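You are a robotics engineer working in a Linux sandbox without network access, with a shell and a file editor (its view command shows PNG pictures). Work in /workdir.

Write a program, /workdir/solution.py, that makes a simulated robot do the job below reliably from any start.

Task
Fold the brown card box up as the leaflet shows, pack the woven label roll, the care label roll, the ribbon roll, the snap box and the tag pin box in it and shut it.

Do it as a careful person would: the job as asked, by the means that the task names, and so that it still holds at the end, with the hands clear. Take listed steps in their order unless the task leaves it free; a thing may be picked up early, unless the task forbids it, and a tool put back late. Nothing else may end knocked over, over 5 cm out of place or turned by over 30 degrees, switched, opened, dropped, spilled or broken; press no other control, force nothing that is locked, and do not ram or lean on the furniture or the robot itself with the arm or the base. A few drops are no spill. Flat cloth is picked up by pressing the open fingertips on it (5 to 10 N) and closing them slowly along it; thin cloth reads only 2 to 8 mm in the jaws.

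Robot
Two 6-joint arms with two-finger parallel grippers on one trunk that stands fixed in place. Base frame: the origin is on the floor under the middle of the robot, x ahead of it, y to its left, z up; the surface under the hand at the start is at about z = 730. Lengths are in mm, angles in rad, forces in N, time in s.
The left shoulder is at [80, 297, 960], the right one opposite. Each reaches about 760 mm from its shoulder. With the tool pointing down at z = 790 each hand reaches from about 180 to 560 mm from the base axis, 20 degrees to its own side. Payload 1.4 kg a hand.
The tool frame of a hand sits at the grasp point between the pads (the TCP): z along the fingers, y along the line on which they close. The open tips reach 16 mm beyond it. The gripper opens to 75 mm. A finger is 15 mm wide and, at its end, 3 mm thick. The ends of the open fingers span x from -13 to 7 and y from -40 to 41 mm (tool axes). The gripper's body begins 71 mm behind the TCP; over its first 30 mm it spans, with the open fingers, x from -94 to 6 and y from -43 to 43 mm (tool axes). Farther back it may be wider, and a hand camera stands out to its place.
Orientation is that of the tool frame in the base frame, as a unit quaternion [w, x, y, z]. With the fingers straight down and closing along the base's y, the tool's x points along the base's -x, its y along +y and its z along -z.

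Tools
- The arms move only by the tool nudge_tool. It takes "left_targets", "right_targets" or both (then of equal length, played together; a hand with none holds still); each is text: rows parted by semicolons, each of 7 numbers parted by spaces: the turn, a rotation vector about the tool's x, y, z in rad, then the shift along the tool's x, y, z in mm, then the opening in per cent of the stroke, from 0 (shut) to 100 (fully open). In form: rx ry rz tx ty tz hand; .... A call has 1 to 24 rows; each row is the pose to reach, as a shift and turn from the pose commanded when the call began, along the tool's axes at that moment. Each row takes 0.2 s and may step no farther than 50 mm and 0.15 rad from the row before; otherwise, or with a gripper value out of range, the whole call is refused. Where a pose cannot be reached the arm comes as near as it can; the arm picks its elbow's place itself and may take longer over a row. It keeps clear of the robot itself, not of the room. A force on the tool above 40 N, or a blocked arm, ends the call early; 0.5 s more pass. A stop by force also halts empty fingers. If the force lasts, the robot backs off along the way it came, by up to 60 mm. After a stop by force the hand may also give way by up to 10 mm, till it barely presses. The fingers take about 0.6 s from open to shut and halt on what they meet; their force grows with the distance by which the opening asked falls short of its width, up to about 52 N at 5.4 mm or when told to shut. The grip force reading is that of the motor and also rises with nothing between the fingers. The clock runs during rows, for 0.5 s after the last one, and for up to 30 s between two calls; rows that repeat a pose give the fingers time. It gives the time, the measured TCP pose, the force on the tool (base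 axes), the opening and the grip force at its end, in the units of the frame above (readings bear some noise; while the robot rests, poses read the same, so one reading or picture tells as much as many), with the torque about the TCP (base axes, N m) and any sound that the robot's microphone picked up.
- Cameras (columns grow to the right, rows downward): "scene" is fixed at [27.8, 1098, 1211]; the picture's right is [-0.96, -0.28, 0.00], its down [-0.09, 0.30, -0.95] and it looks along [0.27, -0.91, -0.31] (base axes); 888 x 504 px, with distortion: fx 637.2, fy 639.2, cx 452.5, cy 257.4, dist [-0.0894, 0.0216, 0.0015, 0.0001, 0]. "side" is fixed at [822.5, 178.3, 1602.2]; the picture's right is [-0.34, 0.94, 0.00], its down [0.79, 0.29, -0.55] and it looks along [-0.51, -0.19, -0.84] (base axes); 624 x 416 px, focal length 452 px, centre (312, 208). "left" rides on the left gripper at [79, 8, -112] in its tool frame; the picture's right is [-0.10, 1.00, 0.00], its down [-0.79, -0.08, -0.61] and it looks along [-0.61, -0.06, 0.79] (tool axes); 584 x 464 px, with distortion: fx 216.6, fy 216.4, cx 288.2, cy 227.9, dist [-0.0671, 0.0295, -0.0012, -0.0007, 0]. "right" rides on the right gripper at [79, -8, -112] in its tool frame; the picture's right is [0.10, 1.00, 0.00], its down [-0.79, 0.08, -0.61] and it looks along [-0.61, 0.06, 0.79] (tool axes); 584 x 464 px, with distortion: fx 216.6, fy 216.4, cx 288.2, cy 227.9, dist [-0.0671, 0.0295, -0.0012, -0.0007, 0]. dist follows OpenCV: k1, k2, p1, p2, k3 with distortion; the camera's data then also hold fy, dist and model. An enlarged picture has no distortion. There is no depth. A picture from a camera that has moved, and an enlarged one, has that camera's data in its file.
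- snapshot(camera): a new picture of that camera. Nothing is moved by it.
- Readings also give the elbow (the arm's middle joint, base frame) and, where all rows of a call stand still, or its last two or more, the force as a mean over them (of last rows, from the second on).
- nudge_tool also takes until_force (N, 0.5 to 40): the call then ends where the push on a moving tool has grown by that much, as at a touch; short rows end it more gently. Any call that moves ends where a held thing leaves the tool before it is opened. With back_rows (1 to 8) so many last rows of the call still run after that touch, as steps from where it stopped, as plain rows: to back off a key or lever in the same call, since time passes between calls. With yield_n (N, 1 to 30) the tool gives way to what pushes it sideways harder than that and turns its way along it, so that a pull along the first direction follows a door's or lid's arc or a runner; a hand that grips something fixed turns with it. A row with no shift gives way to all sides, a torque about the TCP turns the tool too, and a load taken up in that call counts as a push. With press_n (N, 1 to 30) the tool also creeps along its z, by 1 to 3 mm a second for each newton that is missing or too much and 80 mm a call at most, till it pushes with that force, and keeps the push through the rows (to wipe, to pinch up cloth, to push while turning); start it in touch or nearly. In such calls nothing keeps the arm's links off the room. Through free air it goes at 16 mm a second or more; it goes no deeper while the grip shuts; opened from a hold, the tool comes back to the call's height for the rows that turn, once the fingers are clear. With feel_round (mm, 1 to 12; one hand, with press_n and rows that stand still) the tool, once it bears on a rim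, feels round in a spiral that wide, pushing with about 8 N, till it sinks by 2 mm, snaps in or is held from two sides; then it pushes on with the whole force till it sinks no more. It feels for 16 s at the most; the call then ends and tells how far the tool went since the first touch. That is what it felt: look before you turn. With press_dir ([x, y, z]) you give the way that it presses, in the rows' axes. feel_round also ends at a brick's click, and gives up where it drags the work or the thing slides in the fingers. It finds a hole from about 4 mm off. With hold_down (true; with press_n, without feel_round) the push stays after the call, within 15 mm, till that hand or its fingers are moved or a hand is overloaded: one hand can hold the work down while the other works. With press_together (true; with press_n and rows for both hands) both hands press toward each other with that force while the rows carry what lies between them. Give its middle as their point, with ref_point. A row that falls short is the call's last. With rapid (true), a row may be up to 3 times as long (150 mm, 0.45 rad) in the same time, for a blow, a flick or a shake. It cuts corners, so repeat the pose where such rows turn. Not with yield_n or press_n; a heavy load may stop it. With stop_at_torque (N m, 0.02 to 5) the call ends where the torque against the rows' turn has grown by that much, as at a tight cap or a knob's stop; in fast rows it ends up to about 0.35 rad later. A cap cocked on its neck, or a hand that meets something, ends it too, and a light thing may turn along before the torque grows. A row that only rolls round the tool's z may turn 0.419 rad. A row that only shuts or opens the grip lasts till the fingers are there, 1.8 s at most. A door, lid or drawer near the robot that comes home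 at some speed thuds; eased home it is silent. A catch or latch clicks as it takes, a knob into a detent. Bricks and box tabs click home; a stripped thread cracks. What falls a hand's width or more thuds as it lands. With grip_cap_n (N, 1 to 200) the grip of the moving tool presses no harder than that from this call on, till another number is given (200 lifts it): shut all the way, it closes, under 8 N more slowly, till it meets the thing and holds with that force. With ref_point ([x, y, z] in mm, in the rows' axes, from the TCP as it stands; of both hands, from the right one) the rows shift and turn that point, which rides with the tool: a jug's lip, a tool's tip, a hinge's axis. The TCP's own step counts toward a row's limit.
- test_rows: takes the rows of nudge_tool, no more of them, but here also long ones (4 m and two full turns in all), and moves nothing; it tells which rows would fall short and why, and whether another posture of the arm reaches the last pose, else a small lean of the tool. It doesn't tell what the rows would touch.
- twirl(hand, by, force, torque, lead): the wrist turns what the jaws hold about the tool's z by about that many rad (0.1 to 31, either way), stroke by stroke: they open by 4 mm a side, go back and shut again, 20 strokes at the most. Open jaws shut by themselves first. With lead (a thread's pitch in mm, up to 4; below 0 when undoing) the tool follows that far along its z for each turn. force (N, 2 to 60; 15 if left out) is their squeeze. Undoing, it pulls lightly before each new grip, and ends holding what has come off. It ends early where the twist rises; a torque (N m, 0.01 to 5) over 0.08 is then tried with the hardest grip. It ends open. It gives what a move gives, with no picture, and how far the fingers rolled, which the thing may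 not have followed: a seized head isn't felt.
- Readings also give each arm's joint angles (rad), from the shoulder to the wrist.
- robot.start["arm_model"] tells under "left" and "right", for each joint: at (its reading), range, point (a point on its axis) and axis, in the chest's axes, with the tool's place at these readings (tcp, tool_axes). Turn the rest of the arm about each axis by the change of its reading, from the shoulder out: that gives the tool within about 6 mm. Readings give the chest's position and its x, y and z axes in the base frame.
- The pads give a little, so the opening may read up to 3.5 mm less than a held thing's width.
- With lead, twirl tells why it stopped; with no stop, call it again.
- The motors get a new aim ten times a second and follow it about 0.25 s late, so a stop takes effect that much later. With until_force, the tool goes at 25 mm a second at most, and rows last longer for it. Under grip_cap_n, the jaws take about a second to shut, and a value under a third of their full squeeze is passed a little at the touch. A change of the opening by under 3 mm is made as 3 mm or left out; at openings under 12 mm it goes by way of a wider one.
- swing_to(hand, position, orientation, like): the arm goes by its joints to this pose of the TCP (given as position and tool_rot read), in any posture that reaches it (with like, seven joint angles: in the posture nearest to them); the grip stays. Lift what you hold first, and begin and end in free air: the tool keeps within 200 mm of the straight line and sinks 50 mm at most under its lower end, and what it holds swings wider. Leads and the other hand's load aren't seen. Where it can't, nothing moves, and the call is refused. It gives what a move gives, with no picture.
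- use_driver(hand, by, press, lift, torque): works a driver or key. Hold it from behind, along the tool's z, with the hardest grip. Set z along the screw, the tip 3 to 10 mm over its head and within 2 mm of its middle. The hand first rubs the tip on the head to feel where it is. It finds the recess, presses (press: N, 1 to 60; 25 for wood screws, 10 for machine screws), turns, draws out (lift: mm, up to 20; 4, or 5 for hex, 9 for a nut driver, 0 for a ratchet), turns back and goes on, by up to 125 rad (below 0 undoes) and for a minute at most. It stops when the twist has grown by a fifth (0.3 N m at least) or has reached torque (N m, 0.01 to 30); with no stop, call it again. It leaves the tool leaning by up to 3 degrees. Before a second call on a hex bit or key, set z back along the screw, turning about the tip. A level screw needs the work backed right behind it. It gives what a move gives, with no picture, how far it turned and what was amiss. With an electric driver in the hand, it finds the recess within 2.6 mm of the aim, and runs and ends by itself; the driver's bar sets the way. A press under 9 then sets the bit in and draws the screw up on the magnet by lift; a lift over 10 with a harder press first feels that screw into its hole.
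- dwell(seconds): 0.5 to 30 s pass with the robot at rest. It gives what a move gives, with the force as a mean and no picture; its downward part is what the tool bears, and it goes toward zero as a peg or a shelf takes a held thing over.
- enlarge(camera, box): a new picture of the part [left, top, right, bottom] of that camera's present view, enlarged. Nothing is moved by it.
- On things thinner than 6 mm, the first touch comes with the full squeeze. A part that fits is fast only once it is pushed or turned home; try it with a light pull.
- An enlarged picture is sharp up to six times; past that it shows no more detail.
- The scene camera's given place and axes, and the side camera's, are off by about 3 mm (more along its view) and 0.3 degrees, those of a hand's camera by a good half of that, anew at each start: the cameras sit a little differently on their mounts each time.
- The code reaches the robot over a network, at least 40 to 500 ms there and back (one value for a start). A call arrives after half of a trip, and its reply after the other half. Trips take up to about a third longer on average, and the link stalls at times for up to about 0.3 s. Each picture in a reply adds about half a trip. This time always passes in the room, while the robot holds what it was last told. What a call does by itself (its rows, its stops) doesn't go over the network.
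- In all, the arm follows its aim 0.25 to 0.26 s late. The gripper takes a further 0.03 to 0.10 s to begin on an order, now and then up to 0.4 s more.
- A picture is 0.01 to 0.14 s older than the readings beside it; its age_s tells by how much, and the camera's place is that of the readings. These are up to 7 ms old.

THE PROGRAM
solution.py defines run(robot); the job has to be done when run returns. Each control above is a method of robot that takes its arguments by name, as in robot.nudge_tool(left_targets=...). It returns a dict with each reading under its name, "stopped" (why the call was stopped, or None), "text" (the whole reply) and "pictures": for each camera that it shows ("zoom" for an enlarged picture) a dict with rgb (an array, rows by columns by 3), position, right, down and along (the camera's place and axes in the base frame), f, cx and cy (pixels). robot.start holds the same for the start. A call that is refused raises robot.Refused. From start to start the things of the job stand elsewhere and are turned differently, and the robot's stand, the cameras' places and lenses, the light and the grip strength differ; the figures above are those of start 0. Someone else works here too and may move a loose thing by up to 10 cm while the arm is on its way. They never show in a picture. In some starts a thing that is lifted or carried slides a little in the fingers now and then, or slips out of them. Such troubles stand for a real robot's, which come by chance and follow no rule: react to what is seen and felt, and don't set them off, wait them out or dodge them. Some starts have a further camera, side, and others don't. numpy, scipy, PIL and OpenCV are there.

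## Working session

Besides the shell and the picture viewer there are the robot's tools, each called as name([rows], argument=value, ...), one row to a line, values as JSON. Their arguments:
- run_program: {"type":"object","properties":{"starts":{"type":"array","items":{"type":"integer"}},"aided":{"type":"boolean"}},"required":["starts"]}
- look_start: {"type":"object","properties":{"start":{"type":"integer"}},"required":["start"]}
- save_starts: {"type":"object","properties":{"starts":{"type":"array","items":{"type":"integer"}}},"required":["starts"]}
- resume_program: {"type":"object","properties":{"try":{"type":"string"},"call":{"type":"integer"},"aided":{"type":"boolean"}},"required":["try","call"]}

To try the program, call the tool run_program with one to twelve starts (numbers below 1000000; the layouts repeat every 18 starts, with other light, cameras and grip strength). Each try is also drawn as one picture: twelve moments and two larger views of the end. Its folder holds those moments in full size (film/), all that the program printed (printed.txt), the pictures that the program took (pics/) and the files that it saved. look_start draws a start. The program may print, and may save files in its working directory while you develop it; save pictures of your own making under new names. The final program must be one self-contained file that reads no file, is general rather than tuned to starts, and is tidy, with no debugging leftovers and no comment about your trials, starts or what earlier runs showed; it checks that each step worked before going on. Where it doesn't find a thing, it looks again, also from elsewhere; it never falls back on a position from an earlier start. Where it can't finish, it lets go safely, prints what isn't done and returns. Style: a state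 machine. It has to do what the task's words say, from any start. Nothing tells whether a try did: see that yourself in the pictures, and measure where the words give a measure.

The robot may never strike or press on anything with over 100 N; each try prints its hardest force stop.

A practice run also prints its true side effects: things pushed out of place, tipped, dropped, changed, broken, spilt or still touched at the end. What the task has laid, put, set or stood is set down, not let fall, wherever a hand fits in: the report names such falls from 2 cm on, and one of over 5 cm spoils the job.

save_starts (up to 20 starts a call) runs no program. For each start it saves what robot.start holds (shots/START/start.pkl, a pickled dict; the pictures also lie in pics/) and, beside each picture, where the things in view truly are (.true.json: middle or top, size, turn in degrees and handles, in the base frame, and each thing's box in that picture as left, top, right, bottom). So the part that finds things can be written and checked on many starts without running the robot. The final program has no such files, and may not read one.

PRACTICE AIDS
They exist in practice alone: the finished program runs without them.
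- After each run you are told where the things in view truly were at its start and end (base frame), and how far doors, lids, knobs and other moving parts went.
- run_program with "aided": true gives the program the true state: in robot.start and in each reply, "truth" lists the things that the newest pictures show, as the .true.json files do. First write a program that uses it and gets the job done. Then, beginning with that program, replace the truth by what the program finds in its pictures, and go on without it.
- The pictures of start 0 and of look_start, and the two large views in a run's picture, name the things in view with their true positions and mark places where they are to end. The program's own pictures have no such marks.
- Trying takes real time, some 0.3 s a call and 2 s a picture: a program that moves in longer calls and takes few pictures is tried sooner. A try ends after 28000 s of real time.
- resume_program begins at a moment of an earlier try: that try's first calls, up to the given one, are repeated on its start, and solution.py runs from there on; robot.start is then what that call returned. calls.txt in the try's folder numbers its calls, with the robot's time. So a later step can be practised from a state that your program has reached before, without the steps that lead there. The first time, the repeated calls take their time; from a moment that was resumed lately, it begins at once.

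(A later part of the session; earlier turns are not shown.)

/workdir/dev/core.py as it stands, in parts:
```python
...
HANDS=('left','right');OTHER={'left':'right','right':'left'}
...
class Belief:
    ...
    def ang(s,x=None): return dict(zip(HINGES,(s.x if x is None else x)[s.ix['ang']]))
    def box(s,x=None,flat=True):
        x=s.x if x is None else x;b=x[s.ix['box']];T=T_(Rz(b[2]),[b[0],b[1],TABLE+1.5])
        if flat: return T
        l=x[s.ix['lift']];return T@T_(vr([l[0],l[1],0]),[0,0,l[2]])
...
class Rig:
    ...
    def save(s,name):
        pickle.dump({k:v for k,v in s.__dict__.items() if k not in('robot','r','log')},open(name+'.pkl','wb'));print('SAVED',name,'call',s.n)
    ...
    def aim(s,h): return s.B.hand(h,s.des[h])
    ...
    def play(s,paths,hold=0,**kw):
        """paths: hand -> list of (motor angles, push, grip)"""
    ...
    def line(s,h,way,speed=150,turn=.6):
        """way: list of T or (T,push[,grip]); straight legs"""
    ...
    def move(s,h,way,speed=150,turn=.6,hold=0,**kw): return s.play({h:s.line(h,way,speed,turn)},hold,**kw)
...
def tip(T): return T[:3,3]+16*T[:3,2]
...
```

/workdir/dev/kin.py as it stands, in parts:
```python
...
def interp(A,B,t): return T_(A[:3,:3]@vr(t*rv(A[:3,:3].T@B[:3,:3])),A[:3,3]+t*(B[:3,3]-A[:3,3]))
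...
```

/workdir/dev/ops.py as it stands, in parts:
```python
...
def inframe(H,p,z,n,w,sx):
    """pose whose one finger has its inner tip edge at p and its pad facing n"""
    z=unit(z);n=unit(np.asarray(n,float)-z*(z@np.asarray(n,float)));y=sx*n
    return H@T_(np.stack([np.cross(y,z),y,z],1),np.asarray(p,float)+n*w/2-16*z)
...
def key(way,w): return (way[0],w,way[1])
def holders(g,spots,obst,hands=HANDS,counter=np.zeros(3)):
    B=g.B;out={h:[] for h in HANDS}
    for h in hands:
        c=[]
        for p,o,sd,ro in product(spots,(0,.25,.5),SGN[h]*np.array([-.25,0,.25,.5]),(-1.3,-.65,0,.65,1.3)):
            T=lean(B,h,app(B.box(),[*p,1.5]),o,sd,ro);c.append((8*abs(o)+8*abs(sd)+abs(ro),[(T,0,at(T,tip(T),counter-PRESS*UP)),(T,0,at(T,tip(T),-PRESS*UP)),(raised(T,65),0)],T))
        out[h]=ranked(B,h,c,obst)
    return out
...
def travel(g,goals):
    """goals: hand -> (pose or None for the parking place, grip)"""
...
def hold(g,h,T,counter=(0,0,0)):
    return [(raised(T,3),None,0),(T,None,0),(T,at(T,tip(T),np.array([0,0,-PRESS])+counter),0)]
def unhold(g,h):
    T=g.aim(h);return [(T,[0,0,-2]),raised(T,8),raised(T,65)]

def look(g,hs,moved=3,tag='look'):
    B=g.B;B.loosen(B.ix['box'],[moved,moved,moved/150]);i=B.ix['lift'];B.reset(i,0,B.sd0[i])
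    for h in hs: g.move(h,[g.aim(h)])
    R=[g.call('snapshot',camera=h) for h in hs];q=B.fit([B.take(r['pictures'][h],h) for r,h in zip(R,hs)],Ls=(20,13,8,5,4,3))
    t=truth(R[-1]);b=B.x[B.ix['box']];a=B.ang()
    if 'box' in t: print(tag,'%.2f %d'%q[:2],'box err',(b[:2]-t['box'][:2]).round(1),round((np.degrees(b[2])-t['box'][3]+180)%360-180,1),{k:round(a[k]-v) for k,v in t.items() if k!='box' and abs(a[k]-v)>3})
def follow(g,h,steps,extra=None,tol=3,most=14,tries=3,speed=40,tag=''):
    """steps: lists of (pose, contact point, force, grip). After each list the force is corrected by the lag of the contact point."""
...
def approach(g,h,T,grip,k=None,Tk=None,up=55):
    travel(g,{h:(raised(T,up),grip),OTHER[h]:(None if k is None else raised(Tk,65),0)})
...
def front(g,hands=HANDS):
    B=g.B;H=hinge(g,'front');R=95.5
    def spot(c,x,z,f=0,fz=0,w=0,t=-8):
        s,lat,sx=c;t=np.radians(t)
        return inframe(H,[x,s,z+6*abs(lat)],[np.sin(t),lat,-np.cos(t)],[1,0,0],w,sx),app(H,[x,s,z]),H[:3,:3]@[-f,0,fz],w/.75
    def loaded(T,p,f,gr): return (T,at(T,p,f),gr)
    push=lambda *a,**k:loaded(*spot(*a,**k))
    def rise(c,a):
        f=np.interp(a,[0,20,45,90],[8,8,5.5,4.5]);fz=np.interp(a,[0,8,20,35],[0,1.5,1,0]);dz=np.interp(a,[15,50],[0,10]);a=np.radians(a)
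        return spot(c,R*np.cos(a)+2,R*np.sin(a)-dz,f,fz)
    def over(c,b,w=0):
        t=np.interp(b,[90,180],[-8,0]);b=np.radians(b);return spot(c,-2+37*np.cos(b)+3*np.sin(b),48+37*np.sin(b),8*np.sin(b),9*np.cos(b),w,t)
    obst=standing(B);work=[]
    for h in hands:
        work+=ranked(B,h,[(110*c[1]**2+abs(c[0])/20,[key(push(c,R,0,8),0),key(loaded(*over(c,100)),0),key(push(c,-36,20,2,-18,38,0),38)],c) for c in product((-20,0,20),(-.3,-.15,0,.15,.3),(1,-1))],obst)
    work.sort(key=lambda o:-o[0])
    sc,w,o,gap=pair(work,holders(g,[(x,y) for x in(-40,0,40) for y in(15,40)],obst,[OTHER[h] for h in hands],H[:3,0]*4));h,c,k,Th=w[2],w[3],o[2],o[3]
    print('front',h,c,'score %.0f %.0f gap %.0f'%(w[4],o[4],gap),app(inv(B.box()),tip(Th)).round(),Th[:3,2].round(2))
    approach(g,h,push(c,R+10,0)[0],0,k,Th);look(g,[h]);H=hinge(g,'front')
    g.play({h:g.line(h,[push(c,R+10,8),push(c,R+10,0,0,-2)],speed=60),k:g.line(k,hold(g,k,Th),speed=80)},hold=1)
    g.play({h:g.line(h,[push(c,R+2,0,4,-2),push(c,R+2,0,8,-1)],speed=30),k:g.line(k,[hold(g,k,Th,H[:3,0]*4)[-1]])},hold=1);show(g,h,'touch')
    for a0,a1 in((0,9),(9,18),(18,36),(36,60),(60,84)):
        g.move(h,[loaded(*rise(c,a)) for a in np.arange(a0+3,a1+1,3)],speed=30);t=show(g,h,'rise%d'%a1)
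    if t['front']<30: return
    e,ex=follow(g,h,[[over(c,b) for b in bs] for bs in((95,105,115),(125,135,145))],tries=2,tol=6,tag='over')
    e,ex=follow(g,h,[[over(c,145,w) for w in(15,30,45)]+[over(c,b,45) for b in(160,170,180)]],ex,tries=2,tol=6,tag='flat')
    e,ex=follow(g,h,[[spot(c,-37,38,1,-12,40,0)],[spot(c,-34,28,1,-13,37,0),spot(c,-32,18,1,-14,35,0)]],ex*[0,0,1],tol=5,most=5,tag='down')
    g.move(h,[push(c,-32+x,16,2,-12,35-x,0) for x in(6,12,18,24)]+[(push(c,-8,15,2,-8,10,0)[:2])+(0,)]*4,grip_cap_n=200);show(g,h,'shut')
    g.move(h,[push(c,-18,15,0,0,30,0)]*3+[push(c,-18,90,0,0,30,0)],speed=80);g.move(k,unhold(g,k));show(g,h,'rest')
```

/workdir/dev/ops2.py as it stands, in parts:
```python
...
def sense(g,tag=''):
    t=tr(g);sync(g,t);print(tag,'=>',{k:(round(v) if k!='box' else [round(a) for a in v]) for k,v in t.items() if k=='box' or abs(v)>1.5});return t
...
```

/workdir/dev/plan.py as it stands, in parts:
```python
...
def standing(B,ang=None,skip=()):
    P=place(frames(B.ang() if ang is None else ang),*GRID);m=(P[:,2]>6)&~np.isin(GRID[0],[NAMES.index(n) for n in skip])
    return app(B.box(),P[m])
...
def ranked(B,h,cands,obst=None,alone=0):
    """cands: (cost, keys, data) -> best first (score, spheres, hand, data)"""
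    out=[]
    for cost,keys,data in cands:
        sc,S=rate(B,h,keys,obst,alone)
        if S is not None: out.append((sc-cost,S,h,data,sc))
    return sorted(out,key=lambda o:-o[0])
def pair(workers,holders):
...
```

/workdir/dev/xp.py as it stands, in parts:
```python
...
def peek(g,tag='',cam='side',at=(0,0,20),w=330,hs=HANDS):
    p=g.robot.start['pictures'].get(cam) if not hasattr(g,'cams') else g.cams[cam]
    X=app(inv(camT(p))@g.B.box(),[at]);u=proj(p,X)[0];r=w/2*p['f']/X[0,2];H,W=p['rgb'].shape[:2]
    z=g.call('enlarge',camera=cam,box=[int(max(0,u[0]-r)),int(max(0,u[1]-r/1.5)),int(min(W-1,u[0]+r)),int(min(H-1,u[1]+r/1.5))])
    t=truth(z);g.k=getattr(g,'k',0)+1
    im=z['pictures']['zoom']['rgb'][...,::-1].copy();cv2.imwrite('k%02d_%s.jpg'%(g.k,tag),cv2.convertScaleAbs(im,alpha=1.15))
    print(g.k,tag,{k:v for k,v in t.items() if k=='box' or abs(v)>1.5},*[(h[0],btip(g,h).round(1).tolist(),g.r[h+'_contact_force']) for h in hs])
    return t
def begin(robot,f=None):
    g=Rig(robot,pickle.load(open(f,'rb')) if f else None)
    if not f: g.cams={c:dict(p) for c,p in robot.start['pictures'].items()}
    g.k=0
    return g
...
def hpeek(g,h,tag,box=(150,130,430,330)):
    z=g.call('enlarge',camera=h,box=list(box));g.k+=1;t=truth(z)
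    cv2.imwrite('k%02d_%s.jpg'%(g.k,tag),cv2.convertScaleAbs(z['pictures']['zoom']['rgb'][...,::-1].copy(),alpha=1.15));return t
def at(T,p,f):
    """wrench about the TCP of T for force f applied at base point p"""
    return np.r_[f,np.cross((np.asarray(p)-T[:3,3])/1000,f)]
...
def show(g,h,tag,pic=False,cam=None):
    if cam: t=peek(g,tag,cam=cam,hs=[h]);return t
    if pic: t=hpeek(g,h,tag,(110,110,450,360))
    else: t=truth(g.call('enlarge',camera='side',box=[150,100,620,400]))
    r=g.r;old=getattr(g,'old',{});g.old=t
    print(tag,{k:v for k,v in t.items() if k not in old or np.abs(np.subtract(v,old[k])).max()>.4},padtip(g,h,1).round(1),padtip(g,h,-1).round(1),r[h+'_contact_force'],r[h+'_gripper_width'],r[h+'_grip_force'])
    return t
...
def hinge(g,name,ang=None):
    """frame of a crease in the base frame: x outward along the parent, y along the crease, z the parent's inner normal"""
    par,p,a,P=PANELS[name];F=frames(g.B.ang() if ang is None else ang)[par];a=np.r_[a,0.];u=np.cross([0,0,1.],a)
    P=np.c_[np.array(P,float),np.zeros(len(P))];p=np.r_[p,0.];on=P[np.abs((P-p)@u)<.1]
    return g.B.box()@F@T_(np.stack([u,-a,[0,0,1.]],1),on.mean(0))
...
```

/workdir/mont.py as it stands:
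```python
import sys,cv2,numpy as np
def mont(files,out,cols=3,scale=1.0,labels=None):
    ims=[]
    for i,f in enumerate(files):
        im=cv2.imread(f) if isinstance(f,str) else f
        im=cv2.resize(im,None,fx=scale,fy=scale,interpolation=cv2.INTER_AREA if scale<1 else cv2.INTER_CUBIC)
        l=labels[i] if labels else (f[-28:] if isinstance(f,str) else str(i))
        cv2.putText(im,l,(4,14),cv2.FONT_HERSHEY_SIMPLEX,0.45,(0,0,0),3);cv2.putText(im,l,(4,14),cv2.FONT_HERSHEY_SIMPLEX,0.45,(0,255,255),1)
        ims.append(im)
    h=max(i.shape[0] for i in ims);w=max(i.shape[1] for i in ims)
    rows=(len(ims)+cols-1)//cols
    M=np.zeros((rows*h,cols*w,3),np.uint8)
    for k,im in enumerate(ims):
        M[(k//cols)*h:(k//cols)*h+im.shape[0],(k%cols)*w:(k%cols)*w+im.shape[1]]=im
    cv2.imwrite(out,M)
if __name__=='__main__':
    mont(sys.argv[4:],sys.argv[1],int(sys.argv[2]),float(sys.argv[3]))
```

resume_program(try="034_start4", call=157, aided=true)

```text
start 4: the program ran to its end; ended at 308 s after 50 calls; force stops 0; side effects: none; picture: runs/038_start4/film.png
truly, at the start (base frame, mm): brown card box middle [379.0, 28.0, 731.0], turned 177.0 degrees; woven label roll middle [491.0, -284.0, 739.0], turned 12.0 degrees; brown card box inside top [379.0, 26.0, 733.0], turned 177.0 degrees; care label roll middle [602.0, -163.0, 740.0], turned -83.0 degrees; ribbon roll middle [576.0, 24.0, 738.0], turned -171.0 degrees; snap box middle [693.0, 242.0, 740.0], turned 122.0 degrees; tag pin box middle [600.0, 123.0, 740.0], turned -125.0 degrees; brown card box wall top middle [384.0, 143.0, 731.0], turned to -0.0 degrees (shut 90.0, open 0.0); brown card box inner wall middle [386.0, 168.0, 731.0], turned to 0.0 degrees (shut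 90.0, open 0.0); brown card box front wall middle [383.0, 117.0, 731.0], turned to -0.0 degrees (shut 90.0, open 0.0); brown card box right front ear middle [264.0, 125.0, 731.0], turned to -0.0 degrees (shut 90.0, open 0.0); brown card box left front ear middle [502.0, 114.0, 731.0], turned to -0.0 degrees (shut 90.0, open 0.0); brown card box right side middle [260.0, 33.0, 731.0], turned to 0.0 degrees (shut 90.0, open 0.0); brown card box left side middle [498.0, 22.0, 731.0], turned to 0.0 degrees (shut 90.0, open 0.0); brown card box back wall middle [375.0, -62.0, 731.0], turned to -0.0 degrees (shut 90.0, open 0.0); brown card box right back ear middle [256.0, -56.0, 731.0], turned to 0.0 degrees (shut 90.0, open 0.0)
truly, at the end (base frame, mm): brown card box middle [368.0, 14.0, 732.0], turned -178.0 degrees; woven label roll middle [491.0, -284.0, 739.0], turned 12.0 degrees; brown card box inside top [368.0, 12.0, 733.0], turned -178.0 degrees; care label roll middle [602.0, -163.0, 740.0], turned -83.0 degrees; ribbon roll middle [583.0, 23.0, 738.0], turned -173.0 degrees; snap box middle [693.0, 242.0, 740.0], turned 122.0 degrees; tag pin box middle [600.0, 123.0, 740.0], turned -125.0 degrees; small square tray middle [370.0, 410.0, 741.0], turned -90.0 degrees; brown card box lid flap middle [377.0, -239.0, 732.0], turned to 0.1 degrees (shut 90.0, open 0.0); spare label bundle middle [335.0, 522.0, 742.0], turned -84.0 degrees; brown card box right lid wing middle [265.0, -166.0, 732.0], turned to 0.1 degrees (shut 90.0, open 0.0); thread reel middle [415.0, 520.0, 757.0], turned 90.0 degrees; brown card box lid middle [374.0, -159.0, 732.0], turned to -0.0 degrees (shut 90.0, open 0.0); brown card box inner wall middle [363.0, 155.0, 732.0],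 turned to -0.0 degrees (shut 90.0, open 0.0); brown card box wall top middle [364.0, 129.0, 732.0], turned to 0.7 degrees (shut 90.0, open 0.0); brown card box right front ear middle [288.0, 80.0, 762.0], turned to 79.6 degrees (shut 90.0, open 0.0)
truly, parts that move: brown card box wall top turns from 90 (shut) to 0 (open) degrees: -0 at the start, -0 to 0.7 on the way, 0.7 at the end; brown card box inner wall turns from 90 (shut) to 0 (open) degrees: 0 at the start, 0 to 0 on the way, -0 at the end; brown card box front wall turns from 90 (shut) to 0 (open) degrees: -0 at the start, -0.1 to 0.1 on the way, 0.1 at the end; brown card box right front ear turns from 90 (shut) to 0 (open) degrees: -0 at the start, -0.5 to 146.4 on the way, 79.6 at the end; brown card box left front ear turns from 90 (shut) to 0 (open) degrees: -0 at the start, -0 to 146.7 on the way, 79.8 at the end; brown card box right side turns from 90 (shut) to 0 (open) degrees: 0 at the start, 0 to 86.4 on the way, 70.9 at the end; brown card box left side turns from 90 (shut) to 0 (open) degrees: 0 at the start, 0 to 74.8 on the way, 65.2 at the end; brown card box back wall turns from 90 (shut) to 0 (open) degrees: -0 at the start, -0.4 to 1.1 on the way, 0 at the end
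-1.]
look 1.01 108 box err [0.4 0.5] 0.1 {}
0.0 e[-2.  6. -0.] F[-0.2 -0.8  0.3] {'box': [368.0, 14.0, 732.0, -178.0, 0], 'earFR': 107.8, 'wingL': 0.3, 'sideR': 86.4} [ 51.  -55.   20.9] [ 51.  -55.   20.9] [-2.2, 2.8, 1.5] 0.0 0.1
1.0 e[ 4. -0. -0.] F[-0.8 -0.1  0.1] {'earFR': 145.6, 'sideR': 77.5, 'flap': 0.1} [ 69.2 -30.9  18.3] [ 69.2 -30.9  18.3] [-2.0, 2.3, 2.4] 0.0 0.1
earFR => {'box': [368, 14, 732, -178, 0], 'earFR': 80, 'sideR': 75}
SAVED earFR call 169
earFL left [-0.6  0.7 -0.5] [ 0.1 -0.5 -0.9] 0.4 0.39 score 10 25 25 gap 53 [  0. 150.   2.] [ 0.  0. -1.]
look 1.07 162 box err [ 0.8 -0.5] -0.1 {}
0.0 e[-4.  7. -4.] F[ 0.3 -1.1 -0.6] {'box': [368.0, 14.0, 734.0, -178.0, 2], 'earFL': 110.6, 'back': 1.1, 'sideL': 64.7, 'inner': -0.0} [-57.2 -52.6  27.3] [-57.2 -52.6  27.3] [-3.2, 2.7, 1.5] 0.0 0.1
1.0 e[-5.  1. -3.] F[ 1.  -0.4 -1.1] {'box': [368.0, 14.0, 732.0, -178.0, 0], 'earFL': 146.2, 'sideL': 63.4, 'back': -0.1, 'wingR': 0.1} [-72.4 -28.2  22.5] [-72.4 -28.2  22.5] [-2.4, 2.6, 0.2] 0.0 0.1
earFL => {'box': [368, 14, 732, -178, 0], 'earFL': 80, 'sideL': 64}
SAVED earFL call 181
earBR right [-0.5  0.8  0.2] [-0.1  0.1 -1. ] 0.4 0.63 score 7 25 25 gap 49 [  0. -95.   2.] [-0.1 -0.2 -1. ]
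look 1.03 103 box err [-2.7 -0.1] -0.3 {}
0.0 e[-2. -7. -1.] F[-0.4  0.9  0. ] {'top': 0.7, 'earBR': 105.7, 'inner': -0.0, 'sideR': 84.6, 'earFR': 79.6, 'earFL': 79.8} [56.8 55.6 22. ] [56.8 55.6 22. ] [-3.6, -3.0, 1.3] 0.0 39.9
1.0 e[ 6.  2. -0.] F[-0.7  0.2 -0.1] {'earBR': 142.1, 'sideR': 71.1, 'sideL': 64.0} [75.9 36.8 18.6] [75.9 36.8 18.6] [-2.0, -3.0, 1.8] 0.0 40.4
earBR => {'box': [368, 14, 732, -178, 0], 'earBR': 78, 'earFL': 80, 'earFR': 80, 'sideR': 71}
SAVED earBR call 193
earBL right [-0.2  0.9  0.4] [-0.2  0.3 -0.9] 0 0.36 score 14 25 25 gap 51 [ 40. -35.   2.] [ 0. -0. -1.]
look 0.86 128 box err [-2.6 -1.6] -0.5 {}
0.0 e[-1. -6. -0.] F[0.1 0.4 0.6] {'box': [368.0, 14.0, 731.0, -178.0, 0], 'earBL': 105.9, 'sideL': 69.9, 'earBR': 77.9} [-65.2  57.1  28.3] [-65.2  57.1  28.3] [-2.1, -2.5, -0.1] 0.0 40.0
1.0 e[-5.  0. -2.] F[ 0.7  0.  -0.3] {'earBL': 144.3, 'sideL': 65.3, 'earFL': 79.8} [-80.4  33.9  24.7] [-80.4  33.9  24.7] [-3.3, -2.0, 1.4] 0.0 40.6
earBL => {'box': [368, 14, 732, -178, 0], 'earBL': 79, 'earFR': 80, 'sideR': 71, 'earBR': 78, 'sideL': 65}
SAVED earBL call 205
1 ears {'box': [368.0, 14.0, 732.0, -178.0, 0], 'earFR': 79.6} ('l', [62.9, -331.9, 218.8], [2.4, 0.0, 1.1]) ('r', [96.9, 351.2, 219.2], [2.7, -0.2, 0.4])
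SAVED ears call 207
```

```bash
cd /workdir
cat >> dev/ops2.py <<'E'
def frontplan(g,keys,cands,hands=HANDS,counter=5,edge=250):
    B=g.B;H=hinge(g,'front');obst=standing(B,skip=['front','top','inner']);work=[]
    for h in hands: work+=ranked(B,h,[(80*c[1]**2+abs(c[0])/20,keys(c),c) for c in cands],obst)
    work.sort(key=lambda o:-o[0]);spots=[p for p in product((-30,0,30),(25,45)) if app(B.box(),[*p,0])[0]>edge+15]
    sc,w,o,gap=pair(work,holders(g,spots,obst,[OTHER[h] for h in hands],H[:3,0]*counter))
    print('front',w[2],w[3],'score %.0f %.0f gap %.0f'%(w[4],o[4],gap),app(inv(B.box()),tip(o[3])).round(),o[3][:3,2].round(2))
    return w[2],w[3],o[2],o[3]
def loaded(T,p,f,gr): return (T,at(T,p,f),gr)
def liftfront(g,first,hands=HANDS,Hf=11.5,tilt=.12,top=28):
    B=g.B;H=hinge(g,'front');R=95.5;lift=4.1
    def spot(c,x,z,f=0,fz=0):
        s,lat,sx=c;return inframe(H,[x,s,z+6*abs(lat)],[-tilt,lat,-1],[-1,0,0],60,-sx),app(H,[x,s,z]),H[:3,:3]@[-f,0,fz],80
    push=lambda *a:loaded(*spot(*a))
    def chord(c,a,f):
        m=lift*min(1,a/17);a=np.radians(a);return push(c,(R-1)*np.cos(a),(R-1)*np.sin(a)-1.5,f,m/np.cos(a)-f*np.tan(a))
    def arc(c,a):
        a=np.radians(a);return spot(c,(R-1)*np.cos(a)+2*np.sin(a),(R-1)*np.sin(a)*.9-4,lift*(1.7-.6*np.sin(a)),lift*.3*np.cos(a))
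    h,c,k,Th=frontplan(g,lambda c:[key(push(c,R,0,7),60),key(chord(c,25,7) if first else loaded(*arc(c,90)),60),(push(c,R+8,60)[0],60)],list(product((-15,0,15),(-.3,-.15,0,.15,.3),(1,-1))),hands)
    approach(g,h,push(c,R+9,0)[0],80,k,Th,60);look(g,[h]);H=hinge(g,'front')
    g.play({h:g.line(h,[push(c,R+9,8),push(c,R+9,0,0,-2)],speed=70),k:g.line(k,hold(g,k,Th),speed=80)},hold=1)
    g.play({h:g.line(h,[push(c,R,0,5,-2)],speed=30),k:g.line(k,[hold(g,k,Th,H[:3,0]*(6 if first else 4))[-1]])},hold=1);show(g,h,'touch')
    if first:
        g.move(h,[push(c,R,0,Hf,-1)]*3+[chord(c,a,Hf) for a in np.linspace(2,top,13)]+[chord(c,top,Hf)]*5+[chord(c,top,8)],speed=60);show(g,h,'lifted')
        g.move(h,[chord(c,top-8,6),chord(c,8,3),push(c,R+12,8),push(c,R+14,60)],speed=80)
    else:
        g.move(h,[loaded(*arc(c,a)) for a in range(6,61,3)],speed=60);show(g,h,'pushed')
        follow(g,h,[[arc(c,a) for a in(68,76,84)],[arc(c,a) for a in(88,92)]],tol=5);g.move(h,[(g.aim(h),g.push[h])],hold=4);show(g,h,'held')
        g.move(h,[loaded(*arc(c,75)),push(c,55,72),push(c,85,70),push(c,85,125)],speed=100)
    g.move(k,unhold(g,k))
E
cat > solution.py <<'E'
import sys;sys.path.insert(0,'/workdir/dev')
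from ops2 import *
def run(robot):
    g=begin(robot,'/workdir/runs/038_start4/ears.pkl')
    for i in range(3):
        liftfront(g,True)
        if sense(g,'front').get('front',0)>2.5: break
    liftfront(g,False);sense(g,'front');travel(g,{h:(None,0) for h in HANDS});peek(g,'front');g.save('front')
E
python3 dev/dry.py 4
```

```text
front left (0, 0, 1) score 25 25 gap 45 [30. 45.  2.] [ 0.  0. -1.]
front left (0, 0, 1) score 25 25 gap 45 [30. 45.  2.] [ 0.  0. -1.]
front left (0, 0, 1) score 25 25 gap 45 [30. 45.  2.] [ 0.  0. -1.]
front left (0, 0, 1) score 25 23 gap 32 [30. 45.  2.] [ 0.   0.3 -0.9]
dry ok
```

resume_program(try="038_start4", call=207, aided=true)

```text
start 4: the program crashed; ended at 322 s after 7 calls; force stops 0; side effects: trims box is still touched; trims box inner is still touched; picture: runs/039_start4/film.png
truly, at the start (base frame, mm): brown card box middle [379.0, 28.0, 731.0], turned 177.0 degrees; woven label roll middle [491.0, -284.0, 739.0], turned 12.0 degrees; brown card box inside top [379.0, 26.0, 733.0], turned 177.0 degrees; care label roll middle [602.0, -163.0, 740.0], turned -83.0 degrees; ribbon roll middle [576.0, 24.0, 738.0], turned -171.0 degrees; snap box middle [693.0, 242.0, 740.0], turned 122.0 degrees; tag pin box middle [600.0, 123.0, 740.0], turned -125.0 degrees; brown card box wall top middle [384.0, 143.0, 731.0], turned to -0.0 degrees (shut 90.0, open 0.0); brown card box inner wall middle [386.0, 168.0, 731.0], turned to 0.0 degrees (shut 90.0, open 0.0); brown card box front wall middle [383.0, 117.0, 731.0], turned to -0.0 degrees (shut 90.0, open 0.0); brown card box right front ear middle [264.0, 125.0, 731.0], turned to -0.0 degrees (shut 90.0, open 0.0); brown card box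 left front ear middle [502.0, 114.0, 731.0], turned to -0.0 degrees (shut 90.0, open 0.0); brown card box right side middle [260.0, 33.0, 731.0], turned to 0.0 degrees (shut 90.0, open 0.0); brown card box left side middle [498.0, 22.0, 731.0], turned to 0.0 degrees (shut 90.0, open 0.0); brown card box back wall middle [375.0, -62.0, 731.0], turned to -0.0 degrees (shut 90.0, open 0.0); brown card box right back ear middle [256.0, -56.0, 731.0], turned to 0.0 degrees (shut 90.0, open 0.0)
truly, at the end (base frame, mm): brown card box middle [368.0, 14.0, 731.0], turned -178.0 degrees; woven label roll middle [491.0, -284.0, 739.0], turned 12.0 degrees; brown card box inside top [368.0, 12.0, 733.0], turned -178.0 degrees; care label roll middle [602.0, -163.0, 740.0], turned -83.0 degrees; ribbon roll middle [583.0, 23.0, 738.0], turned -173.0 degrees; snap box middle [693.0, 242.0, 740.0], turned 122.0 degrees; tag pin box middle [600.0, 123.0, 740.0], turned -125.0 degrees; brown card box inner wall middle [363.0, 148.0, 757.0], turned to 13.3 degrees (shut 90.0, open 0.0); brown card box wall top middle [364.0, 128.0, 741.0], turned to 14.4 degrees (shut 90.0, open 0.0); brown card box right back ear middle [290.0, -57.0, 761.0], turned to 77.9 degrees (shut 90.0, open 0.0); brown card box back wall middle [371.0, -75.0, 731.0], turned to 0.2 degrees (shut 90.0, open 0.0); brown card box front wall middle [365.0, 103.0, 736.0], turned to 10.7 degrees (shut 90.0, open 0.0); brown card box right side middle [264.0, 10.0, 753.0], turned to 70.9 degrees (shut 90.0, open 0.0); brown card box right front ear middle [288.0, 80.0, 762.0], turned to 79.6 degrees (shut 90.0, open 0.0); brown card box left front ear middle [446.0, 85.0, 764.0], turned to 79.7 degrees (shut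 90.0, open 0.0); brown card box left back ear middle [453.0, -51.0, 762.0], turned to 78.7 degrees (shut 90.0, open 0.0)
truly, parts that move: brown card box wall top turns from 90 (shut) to 0 (open) degrees: -0 at the start, -0 to 14.4 on the way, 14.4 at the end; brown card box inner wall turns from 90 (shut) to 0 (open) degrees: 0 at the start, 0 to 13.3 on the way, 13.3 at the end; brown card box front wall turns from 90 (shut) to 0 (open) degrees: -0 at the start, -0.1 to 10.7 on the way, 10.7 at the end; brown card box right front ear turns from 90 (shut) to 0 (open) degrees: -0 at the start, -0.5 to 146.4 on the way, 79.6 at the end; brown card box left front ear turns from 90 (shut) to 0 (open) degrees: -0 at the start, -0 to 146.7 on the way, 79.7 at the end; brown card box right side turns from 90 (shut) to 0 (open) degrees: 0 at the start, 0 to 86.4 on the way, 70.9 at the end; brown card box left side turns from 90 (shut) to 0 (open) degrees: 0 at the start, 0 to 74.8 on the way, 65.2 at the end; brown card box back wall turns from 90 (shut) to 0 (open) degrees: -0 at the start, -0.4 to 1.1 on the way, 0.2 at the end
front left (0, 0, 1) score 25 25 gap 45 [30. 45.  2.] [ 0.  0. -1.]
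look 0.99 133 box err [-0.4 -1.3] -0.0 {}
touch {'earBR': 77.9, 'earBL': 78.7} [  3.1 -99.3   8.6] [   3.2 -159.1    0.5] [-4.0, 6.3, 2.9] 60.3 2.6
   ! 214 ['left hand out of reach, approached as far as the arm can: row 15 (row 15: the arm would meet the other arm; short by 5.0 mm and 0.0 rad)']
Traceback (most recent call last):
  File "solution.py", line 6, in run
    liftfront(g,True)
    ~~~~~~~~~^^^^^^^^
  File "/workdir/dev/ops2.py", line 153, in liftfront
    g.move(h,[push(c,R,0,Hf,-1)]*3+[chord(c,a,Hf) for a in np.linspace(2,top,13)]+[chord(c,top,Hf)]*5+[chord(c,top,8)],speed=60);show(g,h,'lifted')
    ~~~~~~^^^^^^^^^^^^^^^^^^^^^^^^^^^^^^^^^^^^^^^^^^^^^^^^^^^^^^^^^^^^^^^^^^^^^^^^^^^^^^^^^^^^^^^^^^^^^^^^^^^^^^^^^^^^^^^^^^^^^^
  File "/workdir/dev/core.py", line 171, in move
    def move(s,h,way,speed=150,turn=.6,hold=0,**kw): return s.play({h:s.line(h,way,speed,turn)},hold,**kw)
                                                            ~~~~~~^^^^^^^^^^^^^^^^^^^^^^^^^^^^^^^^^^^^^^^^
  File "/workdir/dev/core.py", line 157, in play
    return s.send(poses,grips,**kw)
           ~~~~~~^^^^^^^^^^^^^^^^^^
  File "/workdir/dev/core.py", line 141, in send
    if r['stopped'] or any('out of reach' in k for k in r): raise Short(str(odd))
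                                                            ^^^^^^^^^^^^^^^^^^^^^
core.Short: ['left hand out of reach, approached as far as the arm can: row 15 (row 15: the arm would meet the other arm; short by 5.0 mm and 0.0 rad)']
```

```bash
cd /workdir; python3 - <<'E'
s=open('dev/ops2.py').read()
s=s.replace("key(chord(c,25,7) if first else","key(chord(c,top,Hf) if first else").replace("Hf=11.5,tilt=.12,top=28","Hf=10.5,tilt=.12,top=25").replace("counter=5,edge","counter=4,edge").replace("H[:3,0]*(6 if first else 4)","H[:3,0]*4").replace("product((-30,0,30),(25,45))","product((-35,0,35),(30,50))")
open('dev/ops2.py','w').write(s)
E
python3 dev/dry.py 4
```

```text
front left (0, 0, 1) score 25 25 gap 39 [35. 50.  2.] [ 0.  0. -1.]
front left (0, 0, 1) score 25 25 gap 39 [35. 50.  2.] [ 0.  0. -1.]
front left (0, 0, 1) score 25 25 gap 39 [35. 50.  2.] [ 0.  0. -1.]
front left (0, 0, 1) score 25 24 gap 45 [ 0. 50.  2.] [ 0.2  0.5 -0.9]
dry ok
```

resume_program(try="038_start4", call=207, aided=true)

```text
start 4: the program ran to its end; ended at 396 s after 54 calls; force stops 0; side effects: none; picture: runs/040_start4/film.png
truly, at the start (base frame, mm): brown card box middle [379.0, 28.0, 731.0], turned 177.0 degrees; woven label roll middle [491.0, -284.0, 739.0], turned 12.0 degrees; brown card box inside top [379.0, 26.0, 733.0], turned 177.0 degrees; care label roll middle [602.0, -163.0, 740.0], turned -83.0 degrees; ribbon roll middle [576.0, 24.0, 738.0], turned -171.0 degrees; snap box middle [693.0, 242.0, 740.0], turned 122.0 degrees; tag pin box middle [600.0, 123.0, 740.0], turned -125.0 degrees; brown card box wall top middle [384.0, 143.0, 731.0], turned to -0.0 degrees (shut 90.0, open 0.0); brown card box inner wall middle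 [386.0, 168.0, 731.0], turned to 0.0 degrees (shut 90.0, open 0.0); brown card box front wall middle [383.0, 117.0, 731.0], turned to -0.0 degrees (shut 90.0, open 0.0); brown card box right front ear middle [264.0, 125.0, 731.0], turned to -0.0 degrees (shut 90.0, open 0.0); brown card box left front ear middle [502.0, 114.0, 731.0], turned to -0.0 degrees (shut 90.0, open 0.0); brown card box right side middle [260.0, 33.0, 731.0], turned to 0.0 degrees (shut 90.0, open 0.0); brown card box left side middle [498.0, 22.0, 731.0], turned to 0.0 degrees (shut 90.0, open 0.0); brown card box back wall middle [375.0, -62.0, 731.0], turned to -0.0 degrees (shut 90.0, open 0.0); brown card box right back ear middle [256.0, -56.0, 731.0], turned to 0.0 degrees (shut 90.0, open 0.0)
truly, at the end (base frame, mm): brown card box middle [368.0, 14.0, 731.0], turned -178.0 degrees; woven label roll middle [491.0, -284.0, 739.0], turned 12.0 degrees; brown card box inside top [369.0, 12.0, 733.0], turned -178.0 degrees; care label roll middle [602.0, -163.0, 740.0], turned -83.0 degrees; ribbon roll middle [583.0, 23.0, 738.0], turned -173.0 degrees; snap box middle [693.0, 242.0, 740.0], turned 122.0 degrees; tag pin box middle [600.0, 123.0, 740.0], turned -125.0 degrees; small square tray middle [370.0, 410.0, 741.0], turned -90.0 degrees; brown card box lid flap middle [376.0, -239.0, 732.0], turned to 0.1 degrees (shut 90.0, open 0.0); brown card box inner wall middle [365.0, 126.0, 787.0], turned to 1.4 degrees (shut 90.0, open 0.0); spare label bundle middle [335.0, 522.0, 742.0], turned -84.0 degrees; brown card box right lid wing middle [265.0, -165.0, 732.0], turned to 0.1 degrees (shut 90.0, open 0.0); thread reel middle [415.0, 520.0, 757.0], turned 90.0 degrees;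 brown card box lid middle [373.0, -159.0, 732.0], turned to -0.2 degrees (shut 90.0, open 0.0); brown card box wall top middle [366.0, 116.0, 764.0], turned to 27.5 degrees (shut 90.0, open 0.0); brown card box right front ear middle [289.0, 80.0, 762.0], turned to 79.6 degrees (shut 90.0, open 0.0)
truly, parts that move: brown card box wall top turns from 90 (shut) to 0 (open) degrees: -0 at the start, -0 to 55.3 on the way, 27.5 at the end; brown card box inner wall turns from 90 (shut) to 0 (open) degrees: 0 at the start, 0 to 14.1 on the way, 1.4 at the end; brown card box front wall turns from 90 (shut) to 0 (open) degrees: -0 at the start, -0.1 to 73.5 on the way, 39.9 at the end; brown card box right front ear turns from 90 (shut) to 0 (open) degrees: -0 at the start, -0 to 83.2 on the way, 79.6 at the end; brown card box left front ear turns from 90 (shut) to 0 (open) degrees: -0 at the start, -0 to 81.7 on the way, 81.7 at the end; brown card box right side turns from 90 (shut) to 0 (open) degrees: 0 at the start, 0 to 70.9 on the way, 70.9 at the end; brown card box left side turns from 90 (shut) to 0 (open) degrees: 0 at the start, 0 to 65.2 on the way, 65.2 at the end; brown card box back wall turns from 90 (shut) to 0 (open) degrees: -0 at the start, -0 to 7.7 on the way, 0.2 at the end
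': [368, 14, 731, -178, 0], 'earBR': 78, 'top': 7, 'sideR': 71, 'earFR': 80, 'earFL': 80, 'earBL': 79}
front left (0, 0, 1) score 25 25 gap 39 [35. 50.  2.] [ 0.  0. -1.]
look 0.99 132 box err [-0.6 -1.7] -0.4 {}
touch {'inner': 1.2, 'top': 7.3, 'front': 0.6} [  2.4 -97.5   9. ] [   2.7 -157.5    0.5] [-2.1, 7.3, 2.7] 60.6 2.9
lifted {'box': [368.0, 13.0, 731.0, -178.0, 0], 'inner': 13.0, 'top': 55.3, 'front': 9.5} [  2.1 -61.6  61. ] [   2.1 -120.3   47.2] [-0.7, 4.5, -0.1] 60.3 2.0
front => {'box': [368, 13, 731, -178, 0], 'earBR': 78, 'top': 27, 'sideR': 71, 'earFR': 80, 'earFL': 80, 'earBL': 79}
front left (0, 0, 1) score 25 25 gap 39 [35. 50.  2.] [ 0.  0. -1.]
look 1.00 149 box err [-0.4 -0.8] -0.4 {}
touch {'inner': 2.5, 'top': 29.4, 'front': -0.1} [  2.5 -88.9  10.6] [   2.2 -148.5    1. ] [-2.6, 4.4, 2.8] 60.3 1.9
lifted {'box': [368.0, 13.0, 732.0, -178.0, 1], 'inner': 3.9, 'top': 38.3, 'front': 31.7, 'back': 0.8} [  0.7 -51.5  57.2] [   0.5 -109.3   41.1] [-0.1, 0.2, -4.1] 60.0 0.6
front => {'box': [368, 13, 731, -178, 0], 'top': 27, 'earBR': 78, 'front': 13, 'sideR': 71, 'earFR': 80, 'earFL': 80, 'earBL': 79}
front left (0, 0, 1) score 25 24 gap 45 [ 0. 50.  2.] [ 0.2  0.5 -0.9]
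look 1.00 131 box err [ 0.2 -1. ] -0.5 {}
touch {'box': [368.0, 14.0, 731.0, -178.0, 0], 'top': 29.4, 'inner': 1.9, 'front': 10.9, 'back': 0.2, 'lid': -0.1} [ -0.8 -81.5  12.7] [  -0.7 -140.4    1.5] [-2.4, 2.8, 2.2] 60.0 1.1
pushed {'box': [368.0, 13.0, 740.0, -178.0, 8], 'inner': 3.9, 'back': 7.7, 'top': 37.4, 'front': 35.9} [ -4.6 -41.9  78.7] [  -4.8 -101.3   68.3] [-1.9, 3.8, -1.5] 60.3 1.1
0.0 e[-5. 12.  1.] F[-0.1 -2.9  0.8] {'box': [368.0, 14.0, 734.0, -178.0, 2], 'back': 2.3, 'inner': 3.4, 'top': 36.5, 'front': 72.7, 'earFL': 81.3, 'earFR': 82.9} [-4.2 -6.7 89.2] [ -4.6 -66.   79.8] [-3.8, 3.6, -0.2] 60.0 1.2
0.1 e[-4. 12. -1.] F[-0.3 -1.4  0.9] {'box': [368.0, 14.0, 731.0, -178.0, 0], 'back': 0.8} [-3.8 -7.1 90.2] [ -3.9 -66.4  81.2] [-3.6, 3.6, 0.0] 60.0 1.5
1.0 e[-4. -0. -1.] F[-0.7 -1.5  0.4] {'top': 36.9, 'front': 73.5} [-3.8 -5.8 89.2] [ -3.6 -65.3  81.9] [-2.4, 4.2, 0.6] 60.0 0.8
held {} [-3.6 -5.4 88.9] [ -3.5 -65.   81.9] [-3.3, 4.4, -0.9] 60.0 0.2
front => {'box': [368, 14, 731, -178, 0], 'earBL': 79, 'earBR': 78, 'top': 28, 'sideL': 65, 'front': 40, 'sideR': 71}
1 front {'box': [368.0, 14.0, 731.0, -178.0, 0], 'top': 27.5, 'earFR': 79.6} ('l', [67.1, -330.5, 223.3], [1.9, -0.3, 0.0]) ('r', [87.3, 348.6, 222.3], [-0.9, 0.6, 0.0])
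SAVED front call 261
```

```bash
cd /workdir
cat >> dev/ops2.py <<'E'
def chainpoint(f,t,i,rho,off=0):
    a=np.radians(np.cumsum([f,t,i]));p=np.array([45,6.7,rho])@np.c_[np.cos(a),np.sin(a)];n=np.array([-np.sin(a[2]),np.cos(a[2])])
    return p-off*n,n
def rollfront(g,hands=HANDS):
    B=g.B;H=hinge(g,'front');A=B.ang();f0,t0,i0=A['front'],A['top'],A['inner']
    def spot(c,x,z,fx=0,fz=0,w=50,tilt=0):
        s,lat,sx=c;return inframe(H,[x,s,z+6*abs(lat)],[-tilt,lat,-1],[1,0,0],w,sx),app(H,[x,s,z]),H[:3,:3]@[fx,0,fz],w/.75
    push=lambda *a,**k:loaded(*spot(*a,**k))
    def on(c,f,t,i,F,w=50):
        p,n=chainpoint(f,t,i,34,2);d=n if f+t+i<180 else np.array([0,-1.])
        return spot(c,p[0]+2*max(0,-n[0]),p[1],*(F*d),w,np.interp(f+t+i,[60,100,130,175],[0,.25,.25,0]))
    e=chainpoint(f0,t0,i0,47,2)[0];z0=chainpoint(f0,t0,i0,30)[0][1];x0=max(e[0],45*np.cos(np.radians(f0)))+12;t1=max(t0+10,15)
    h,c,k,Th=frontplan(g,lambda c:[key(push(c,x0,z0),50),key(loaded(*on(c,91,max(t1,30),8,9.5)),50),key(loaded(*on(c,91,90,40,14,36)),36),(push(c,x0,z0+45)[0],50)],list(product((-15,0,15),(-.3,-.15,0,.15,.3),(1,-1))),hands,3,spots=(20,38))
    approach(g,h,push(c,x0,z0)[0],50/.75,k,Th,45);look(g,[h]);H=hinge(g,'front')
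    g.play({h:g.line(h,[push(c,x0,z0)],speed=70),k:g.line(k,hold(g,k,Th,H[:3,0]*3),speed=80)},hold=1)
    g.move(h,[loaded(*on(c,f,t0+(t1-t0)*u,i0+6*u,4.8*min(1,.3+u))) for u in np.linspace(0,1,9) for f in[f0+u*(91-f0)]],speed=60);show(g,h,'up')
    ts=np.linspace(t1,90,7)
    e,ex=follow(g,h,[[on(c,91,t,i0+8,9.5) for t in ts[:4]],[on(c,91,t,i0+8,11) for t in ts[4:]]],tries=2,tol=5,most=11,tag='over');hpeek(g,h,'flat',(100,100,480,400))
    e,ex=follow(g,h,[[on(c,91,90,i,13,w) for i,w in((20,48),(30,44),(38,38),(46,34))]],ex*[.5,.5,1],tol=5,most=5,tag='down');hpeek(g,h,'down',(100,100,480,400))
    z=chainpoint(91,90,46,34,2)[0][1]
    g.move(h,[push(c,2-w,z-(34-w)/6,2,-4-w/4,w) for w in(28,22,16,10)]+[push(c,-8,z-4,0,-3,10)[:2]+(0,)]*6,grip_cap_n=200);show(g,h,'shut');print(g.r['text'][-200:]);hpeek(g,h,'shut',(100,100,480,400))
    g.move(h,[push(c,-22,z,0,0,38)]*4+[push(c,-22,95,0,0,38)],speed=80);g.move(k,unhold(g,k))
E
python3 - <<'E'
s=open('/workdir/dev/ops2.py').read()
s=s.replace("counter=4,edge=250):","counter=4,edge=250,spots=(30,45)):").replace("product((-35,0,35),(30,50))","product((-35,0,35),spots)")
open('/workdir/dev/ops2.py','w').write(s)
E
cat > solution.py <<'E'
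import sys;sys.path.insert(0,'/workdir/dev')
from ops2 import *
def run(robot):
    g=begin(robot,'/workdir/runs/040_start4/front.pkl')
    rollfront(g);sense(g,'front');travel(g,{h:(None,0) for h in HANDS});peek(g,'front');g.save('rolled')
E
python3 dev/dry.py 4
```

```text
front left (0, 0, 1) score 25 22 gap 40 [35. 38.  2.] [-0.   0.3 -0.9]
dry ok
```

resume_program(try="040_start4", call=261, aided=true)

```text
start 4: the program ran to its end; ended at 430 s after 28 calls; force stops 0; side effects: none; picture: runs/041_start4/film.png
truly, at the start (base frame, mm): brown card box middle [379.0, 28.0, 731.0], turned 177.0 degrees; woven label roll middle [491.0, -284.0, 739.0], turned 12.0 degrees; brown card box inside top [379.0, 26.0, 733.0], turned 177.0 degrees; care label roll middle [602.0, -163.0, 740.0], turned -83.0 degrees; ribbon roll middle [576.0, 24.0, 738.0], turned -171.0 degrees; snap box middle [693.0, 242.0, 740.0], turned 122.0 degrees; tag pin box middle [600.0, 123.0, 740.0], turned -125.0 degrees; brown card box wall top middle [384.0, 143.0, 731.0], turned to -0.0 degrees (shut 90.0, open 0.0); brown card box inner wall middle [386.0, 168.0, 731.0], turned to 0.0 degrees (shut 90.0, open 0.0); brown card box front wall middle [383.0, 117.0, 731.0], turned to -0.0 degrees (shut 90.0, open 0.0); brown card box right front ear middle [264.0, 125.0, 731.0], turned to -0.0 degrees (shut 90.0, open 0.0); brown card box left front ear middle [502.0, 114.0, 731.0], turned to -0.0 degrees (shut 90.0, open 0.0); brown card box right side middle [260.0, 33.0, 731.0], turned to 0.0 degrees (shut 90.0, open 0.0); brown card box left side middle [498.0, 22.0, 731.0], turned to 0.0 degrees (shut 90.0, open 0.0); brown card box back wall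 middle [375.0, -62.0, 731.0], turned to -0.0 degrees (shut 90.0, open 0.0); brown card box right back ear middle [256.0, -56.0, 731.0], turned to 0.0 degrees (shut 90.0, open 0.0)
truly, at the end (base frame, mm): brown card box middle [369.0, 14.0, 731.0], turned -178.0 degrees; woven label roll middle [491.0, -284.0, 739.0], turned 12.0 degrees; brown card box inside top [369.0, 13.0, 733.0], turned -178.0 degrees; care label roll middle [602.0, -163.0, 740.0], turned -83.0 degrees; ribbon roll middle [583.0, 23.0, 738.0], turned -173.0 degrees; snap box middle [693.0, 242.0, 740.0], turned 122.0 degrees; tag pin box middle [600.0, 123.0, 740.0], turned -125.0 degrees; small square tray middle [370.0, 410.0, 741.0], turned -90.0 degrees; brown card box lid flap middle [375.0, -238.0, 732.0], turned to 0.0 degrees (shut 90.0, open 0.0); spare label bundle middle [335.0, 522.0, 742.0], turned -84.0 degrees; brown card box right lid wing middle [265.0, -164.0, 732.0], turned to 0.1 degrees (shut 90.0, open 0.0); thread reel middle [415.0, 520.0, 757.0], turned 90.0 degrees; brown card box lid middle [373.0, -159.0, 732.0], turned to -0.2 degrees (shut 90.0, open 0.0); brown card box inner wall middle [366.0, 100.0, 797.0], turned to 9.0 degrees (shut 90.0, open 0.0); brown card box wall top middle [366.0, 106.0, 772.0], turned to 40.0 degrees (shut 90.0, open 0.0); brown card box right front ear middle [293.0, 81.0, 759.0], turned to 79.7 degrees (shut 90.0, open 0.0)
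truly, parts that move: brown card box wall top turns from 90 (shut) to 0 (open) degrees: -0 at the start, -0 to 66.3 on the way, 40 at the end; brown card box inner wall turns from 90 (shut) to 0 (open) degrees: 0 at the start, 0 to 22.7 on the way, 9 at the end; brown card box front wall turns from 90 (shut) to 0 (open) degrees: -0 at the start, -0.1 to 97.9 on the way, 55.5 at the end; brown card box right front ear turns from 90 (shut) to 0 (open) degrees: -0 at the start, -0 to 134.3 on the way, 79.7 at the end; brown card box left front ear turns from 90 (shut) to 0 (open) degrees: -0 at the start, -0 to 134 on the way, 79.8 at the end; brown card box right side turns from 90 (shut) to 0 (open) degrees: 0 at the start, 0 to 82.2 on the way, 78.3 at the end; brown card box left side turns from 90 (shut) to 0 (open) degrees: 0 at the start, 0 to 65.2 on the way, 65.2 at the end; brown card box back wall turns from 90 (shut) to 0 (open) degrees: -0 at the start, -0 to 7.7 on the way, 0.1 at the end
front left (0, 0, 1) score 25 22 gap 40 [35. 38.  2.] [-0.   0.3 -0.9]
look 0.97 138 box err [ 1.2 -0.5] -0.4 {}
up {'box': [369.0, 14.0, 731.0, -178.0, 0], 'inner': 4.8, 'top': 39.4, 'front': 95.0, 'back': 0.2, 'sideR': 72.7, 'earFR': 107.8, 'earFL': 110.8} [  0.9 -35.4  73.1] [  0.3 -83.9  61.8] [-3.6, 3.7, 1.8] 49.8 0.1
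over0.0 e[ 0.  3. -1.] F[ 0.1 -2.2 -9.2] {'inner': 11.1, 'top': 53.0, 'front': 97.8, 'sideR': 73.3, 'earFL': 124.9, 'earFR': 125.6} [  0.1 -25.7  59.8] [ -0.4 -75.   56.2] [-2.2, 4.3, 9.7] 49.5 0.1
over1.0 e[  1.  -1. -15.] F[  0.2  -0.8 -16.3] {'inner': 14.7, 'top': 54.5, 'sideR': 75.0, 'earFL': 127.8, 'earFR': 128.7} [  0.5 -26.   55.8] [  0.2 -75.8  55.2] [-0.4, 2.6, 19.0] 49.8 0.0
over1.1 e[ -0.  -0. -13.] F[  0.2  -1.8 -20.9] {'top': 55.7, 'inner': 16.1, 'sideR': 76.0, 'earFL': 129.3, 'earFR': 130.3} [ -0.  -25.7  53.9] [ -0.2 -75.2  53.3] [-0.4, 2.6, 22.6] 49.5 0.1
down0.0 e[  3.   5. -24.] F[  0.6  -1.3 -24. ] {'inner': 19.4, 'top': 56.6, 'front': 97.1, 'sideR': 77.7, 'earFL': 131.7, 'earFR': 132.5} [  3.1 -28.1  45.8] [  3.1 -64.7  44.9] [-1.0, 3.9, 33.3] 36.6 0.1
down0.1 e[  3.   7. -23.] F[  1.1  -1.4 -24. ] {'inner': 21.3, 'sideR': 78.5, 'earFL': 132.8, 'earFR': 133.4} [  2.8 -28.   44.8] [  2.7 -61.3  43.8] [-1.7, 4.4, 34.1] 33.3 0.1
down0.2 e[  2.   6. -23.] F[  1.6  -1.7 -24. ] {'inner': 22.5, 'sideR': 79.3, 'earFL': 133.8, 'earFR': 134.1} [  2.4 -28.4  44.1] [  2.4 -61.6  43.1] [-2.5, 3.8, 34.0] 33.3 0.1
shut {'inner': 16.4, 'top': 66.3, 'front': 94.0, 'sideR': 82.1, 'earFL': 131.5, 'earFR': 130.9} [ -4.  -44.8  49.7] [ -4.  -44.8  49.7] [0.7, -3.8, 14.3] 0.0 38.2
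219.0, -195.9, 1162.0]
left joints allow a turn about the tool's z of: [2.618, -1.396]
chest position: [-0.3, -0.1, 960.0]
chest axes: [[1.0, 0.0, 0.0005], [0.0, 1.0, 0.0001], [-0.0005, -0.0001, 1.0]]
front => {'box': [369, 14, 731, -178, 0], 'inner': 9, 'top': 40, 'earBR': 78, 'front': 56, 'sideR': 78, 'earFL': 80, 'earFR': 80, 'earBL': 78}
4 front {'box': [369.0, 14.0, 731.0, -178.0, 0], 'inner': 9.0, 'top': 40.0, 'earFR': 79.7} ('l', [70.5, -333.4, 219.9], [2.1, 0.6, 0.7]) ('r', [96.9, 349.2, 218.6], [-0.8, 0.0, -2.4])
SAVED rolled call 289
```

```bash
cd /workdir; python3 mont.py v/a.png 2 0.9 runs/041_start4/k0[1-4]*.jpg
```

```text
(no output)
```

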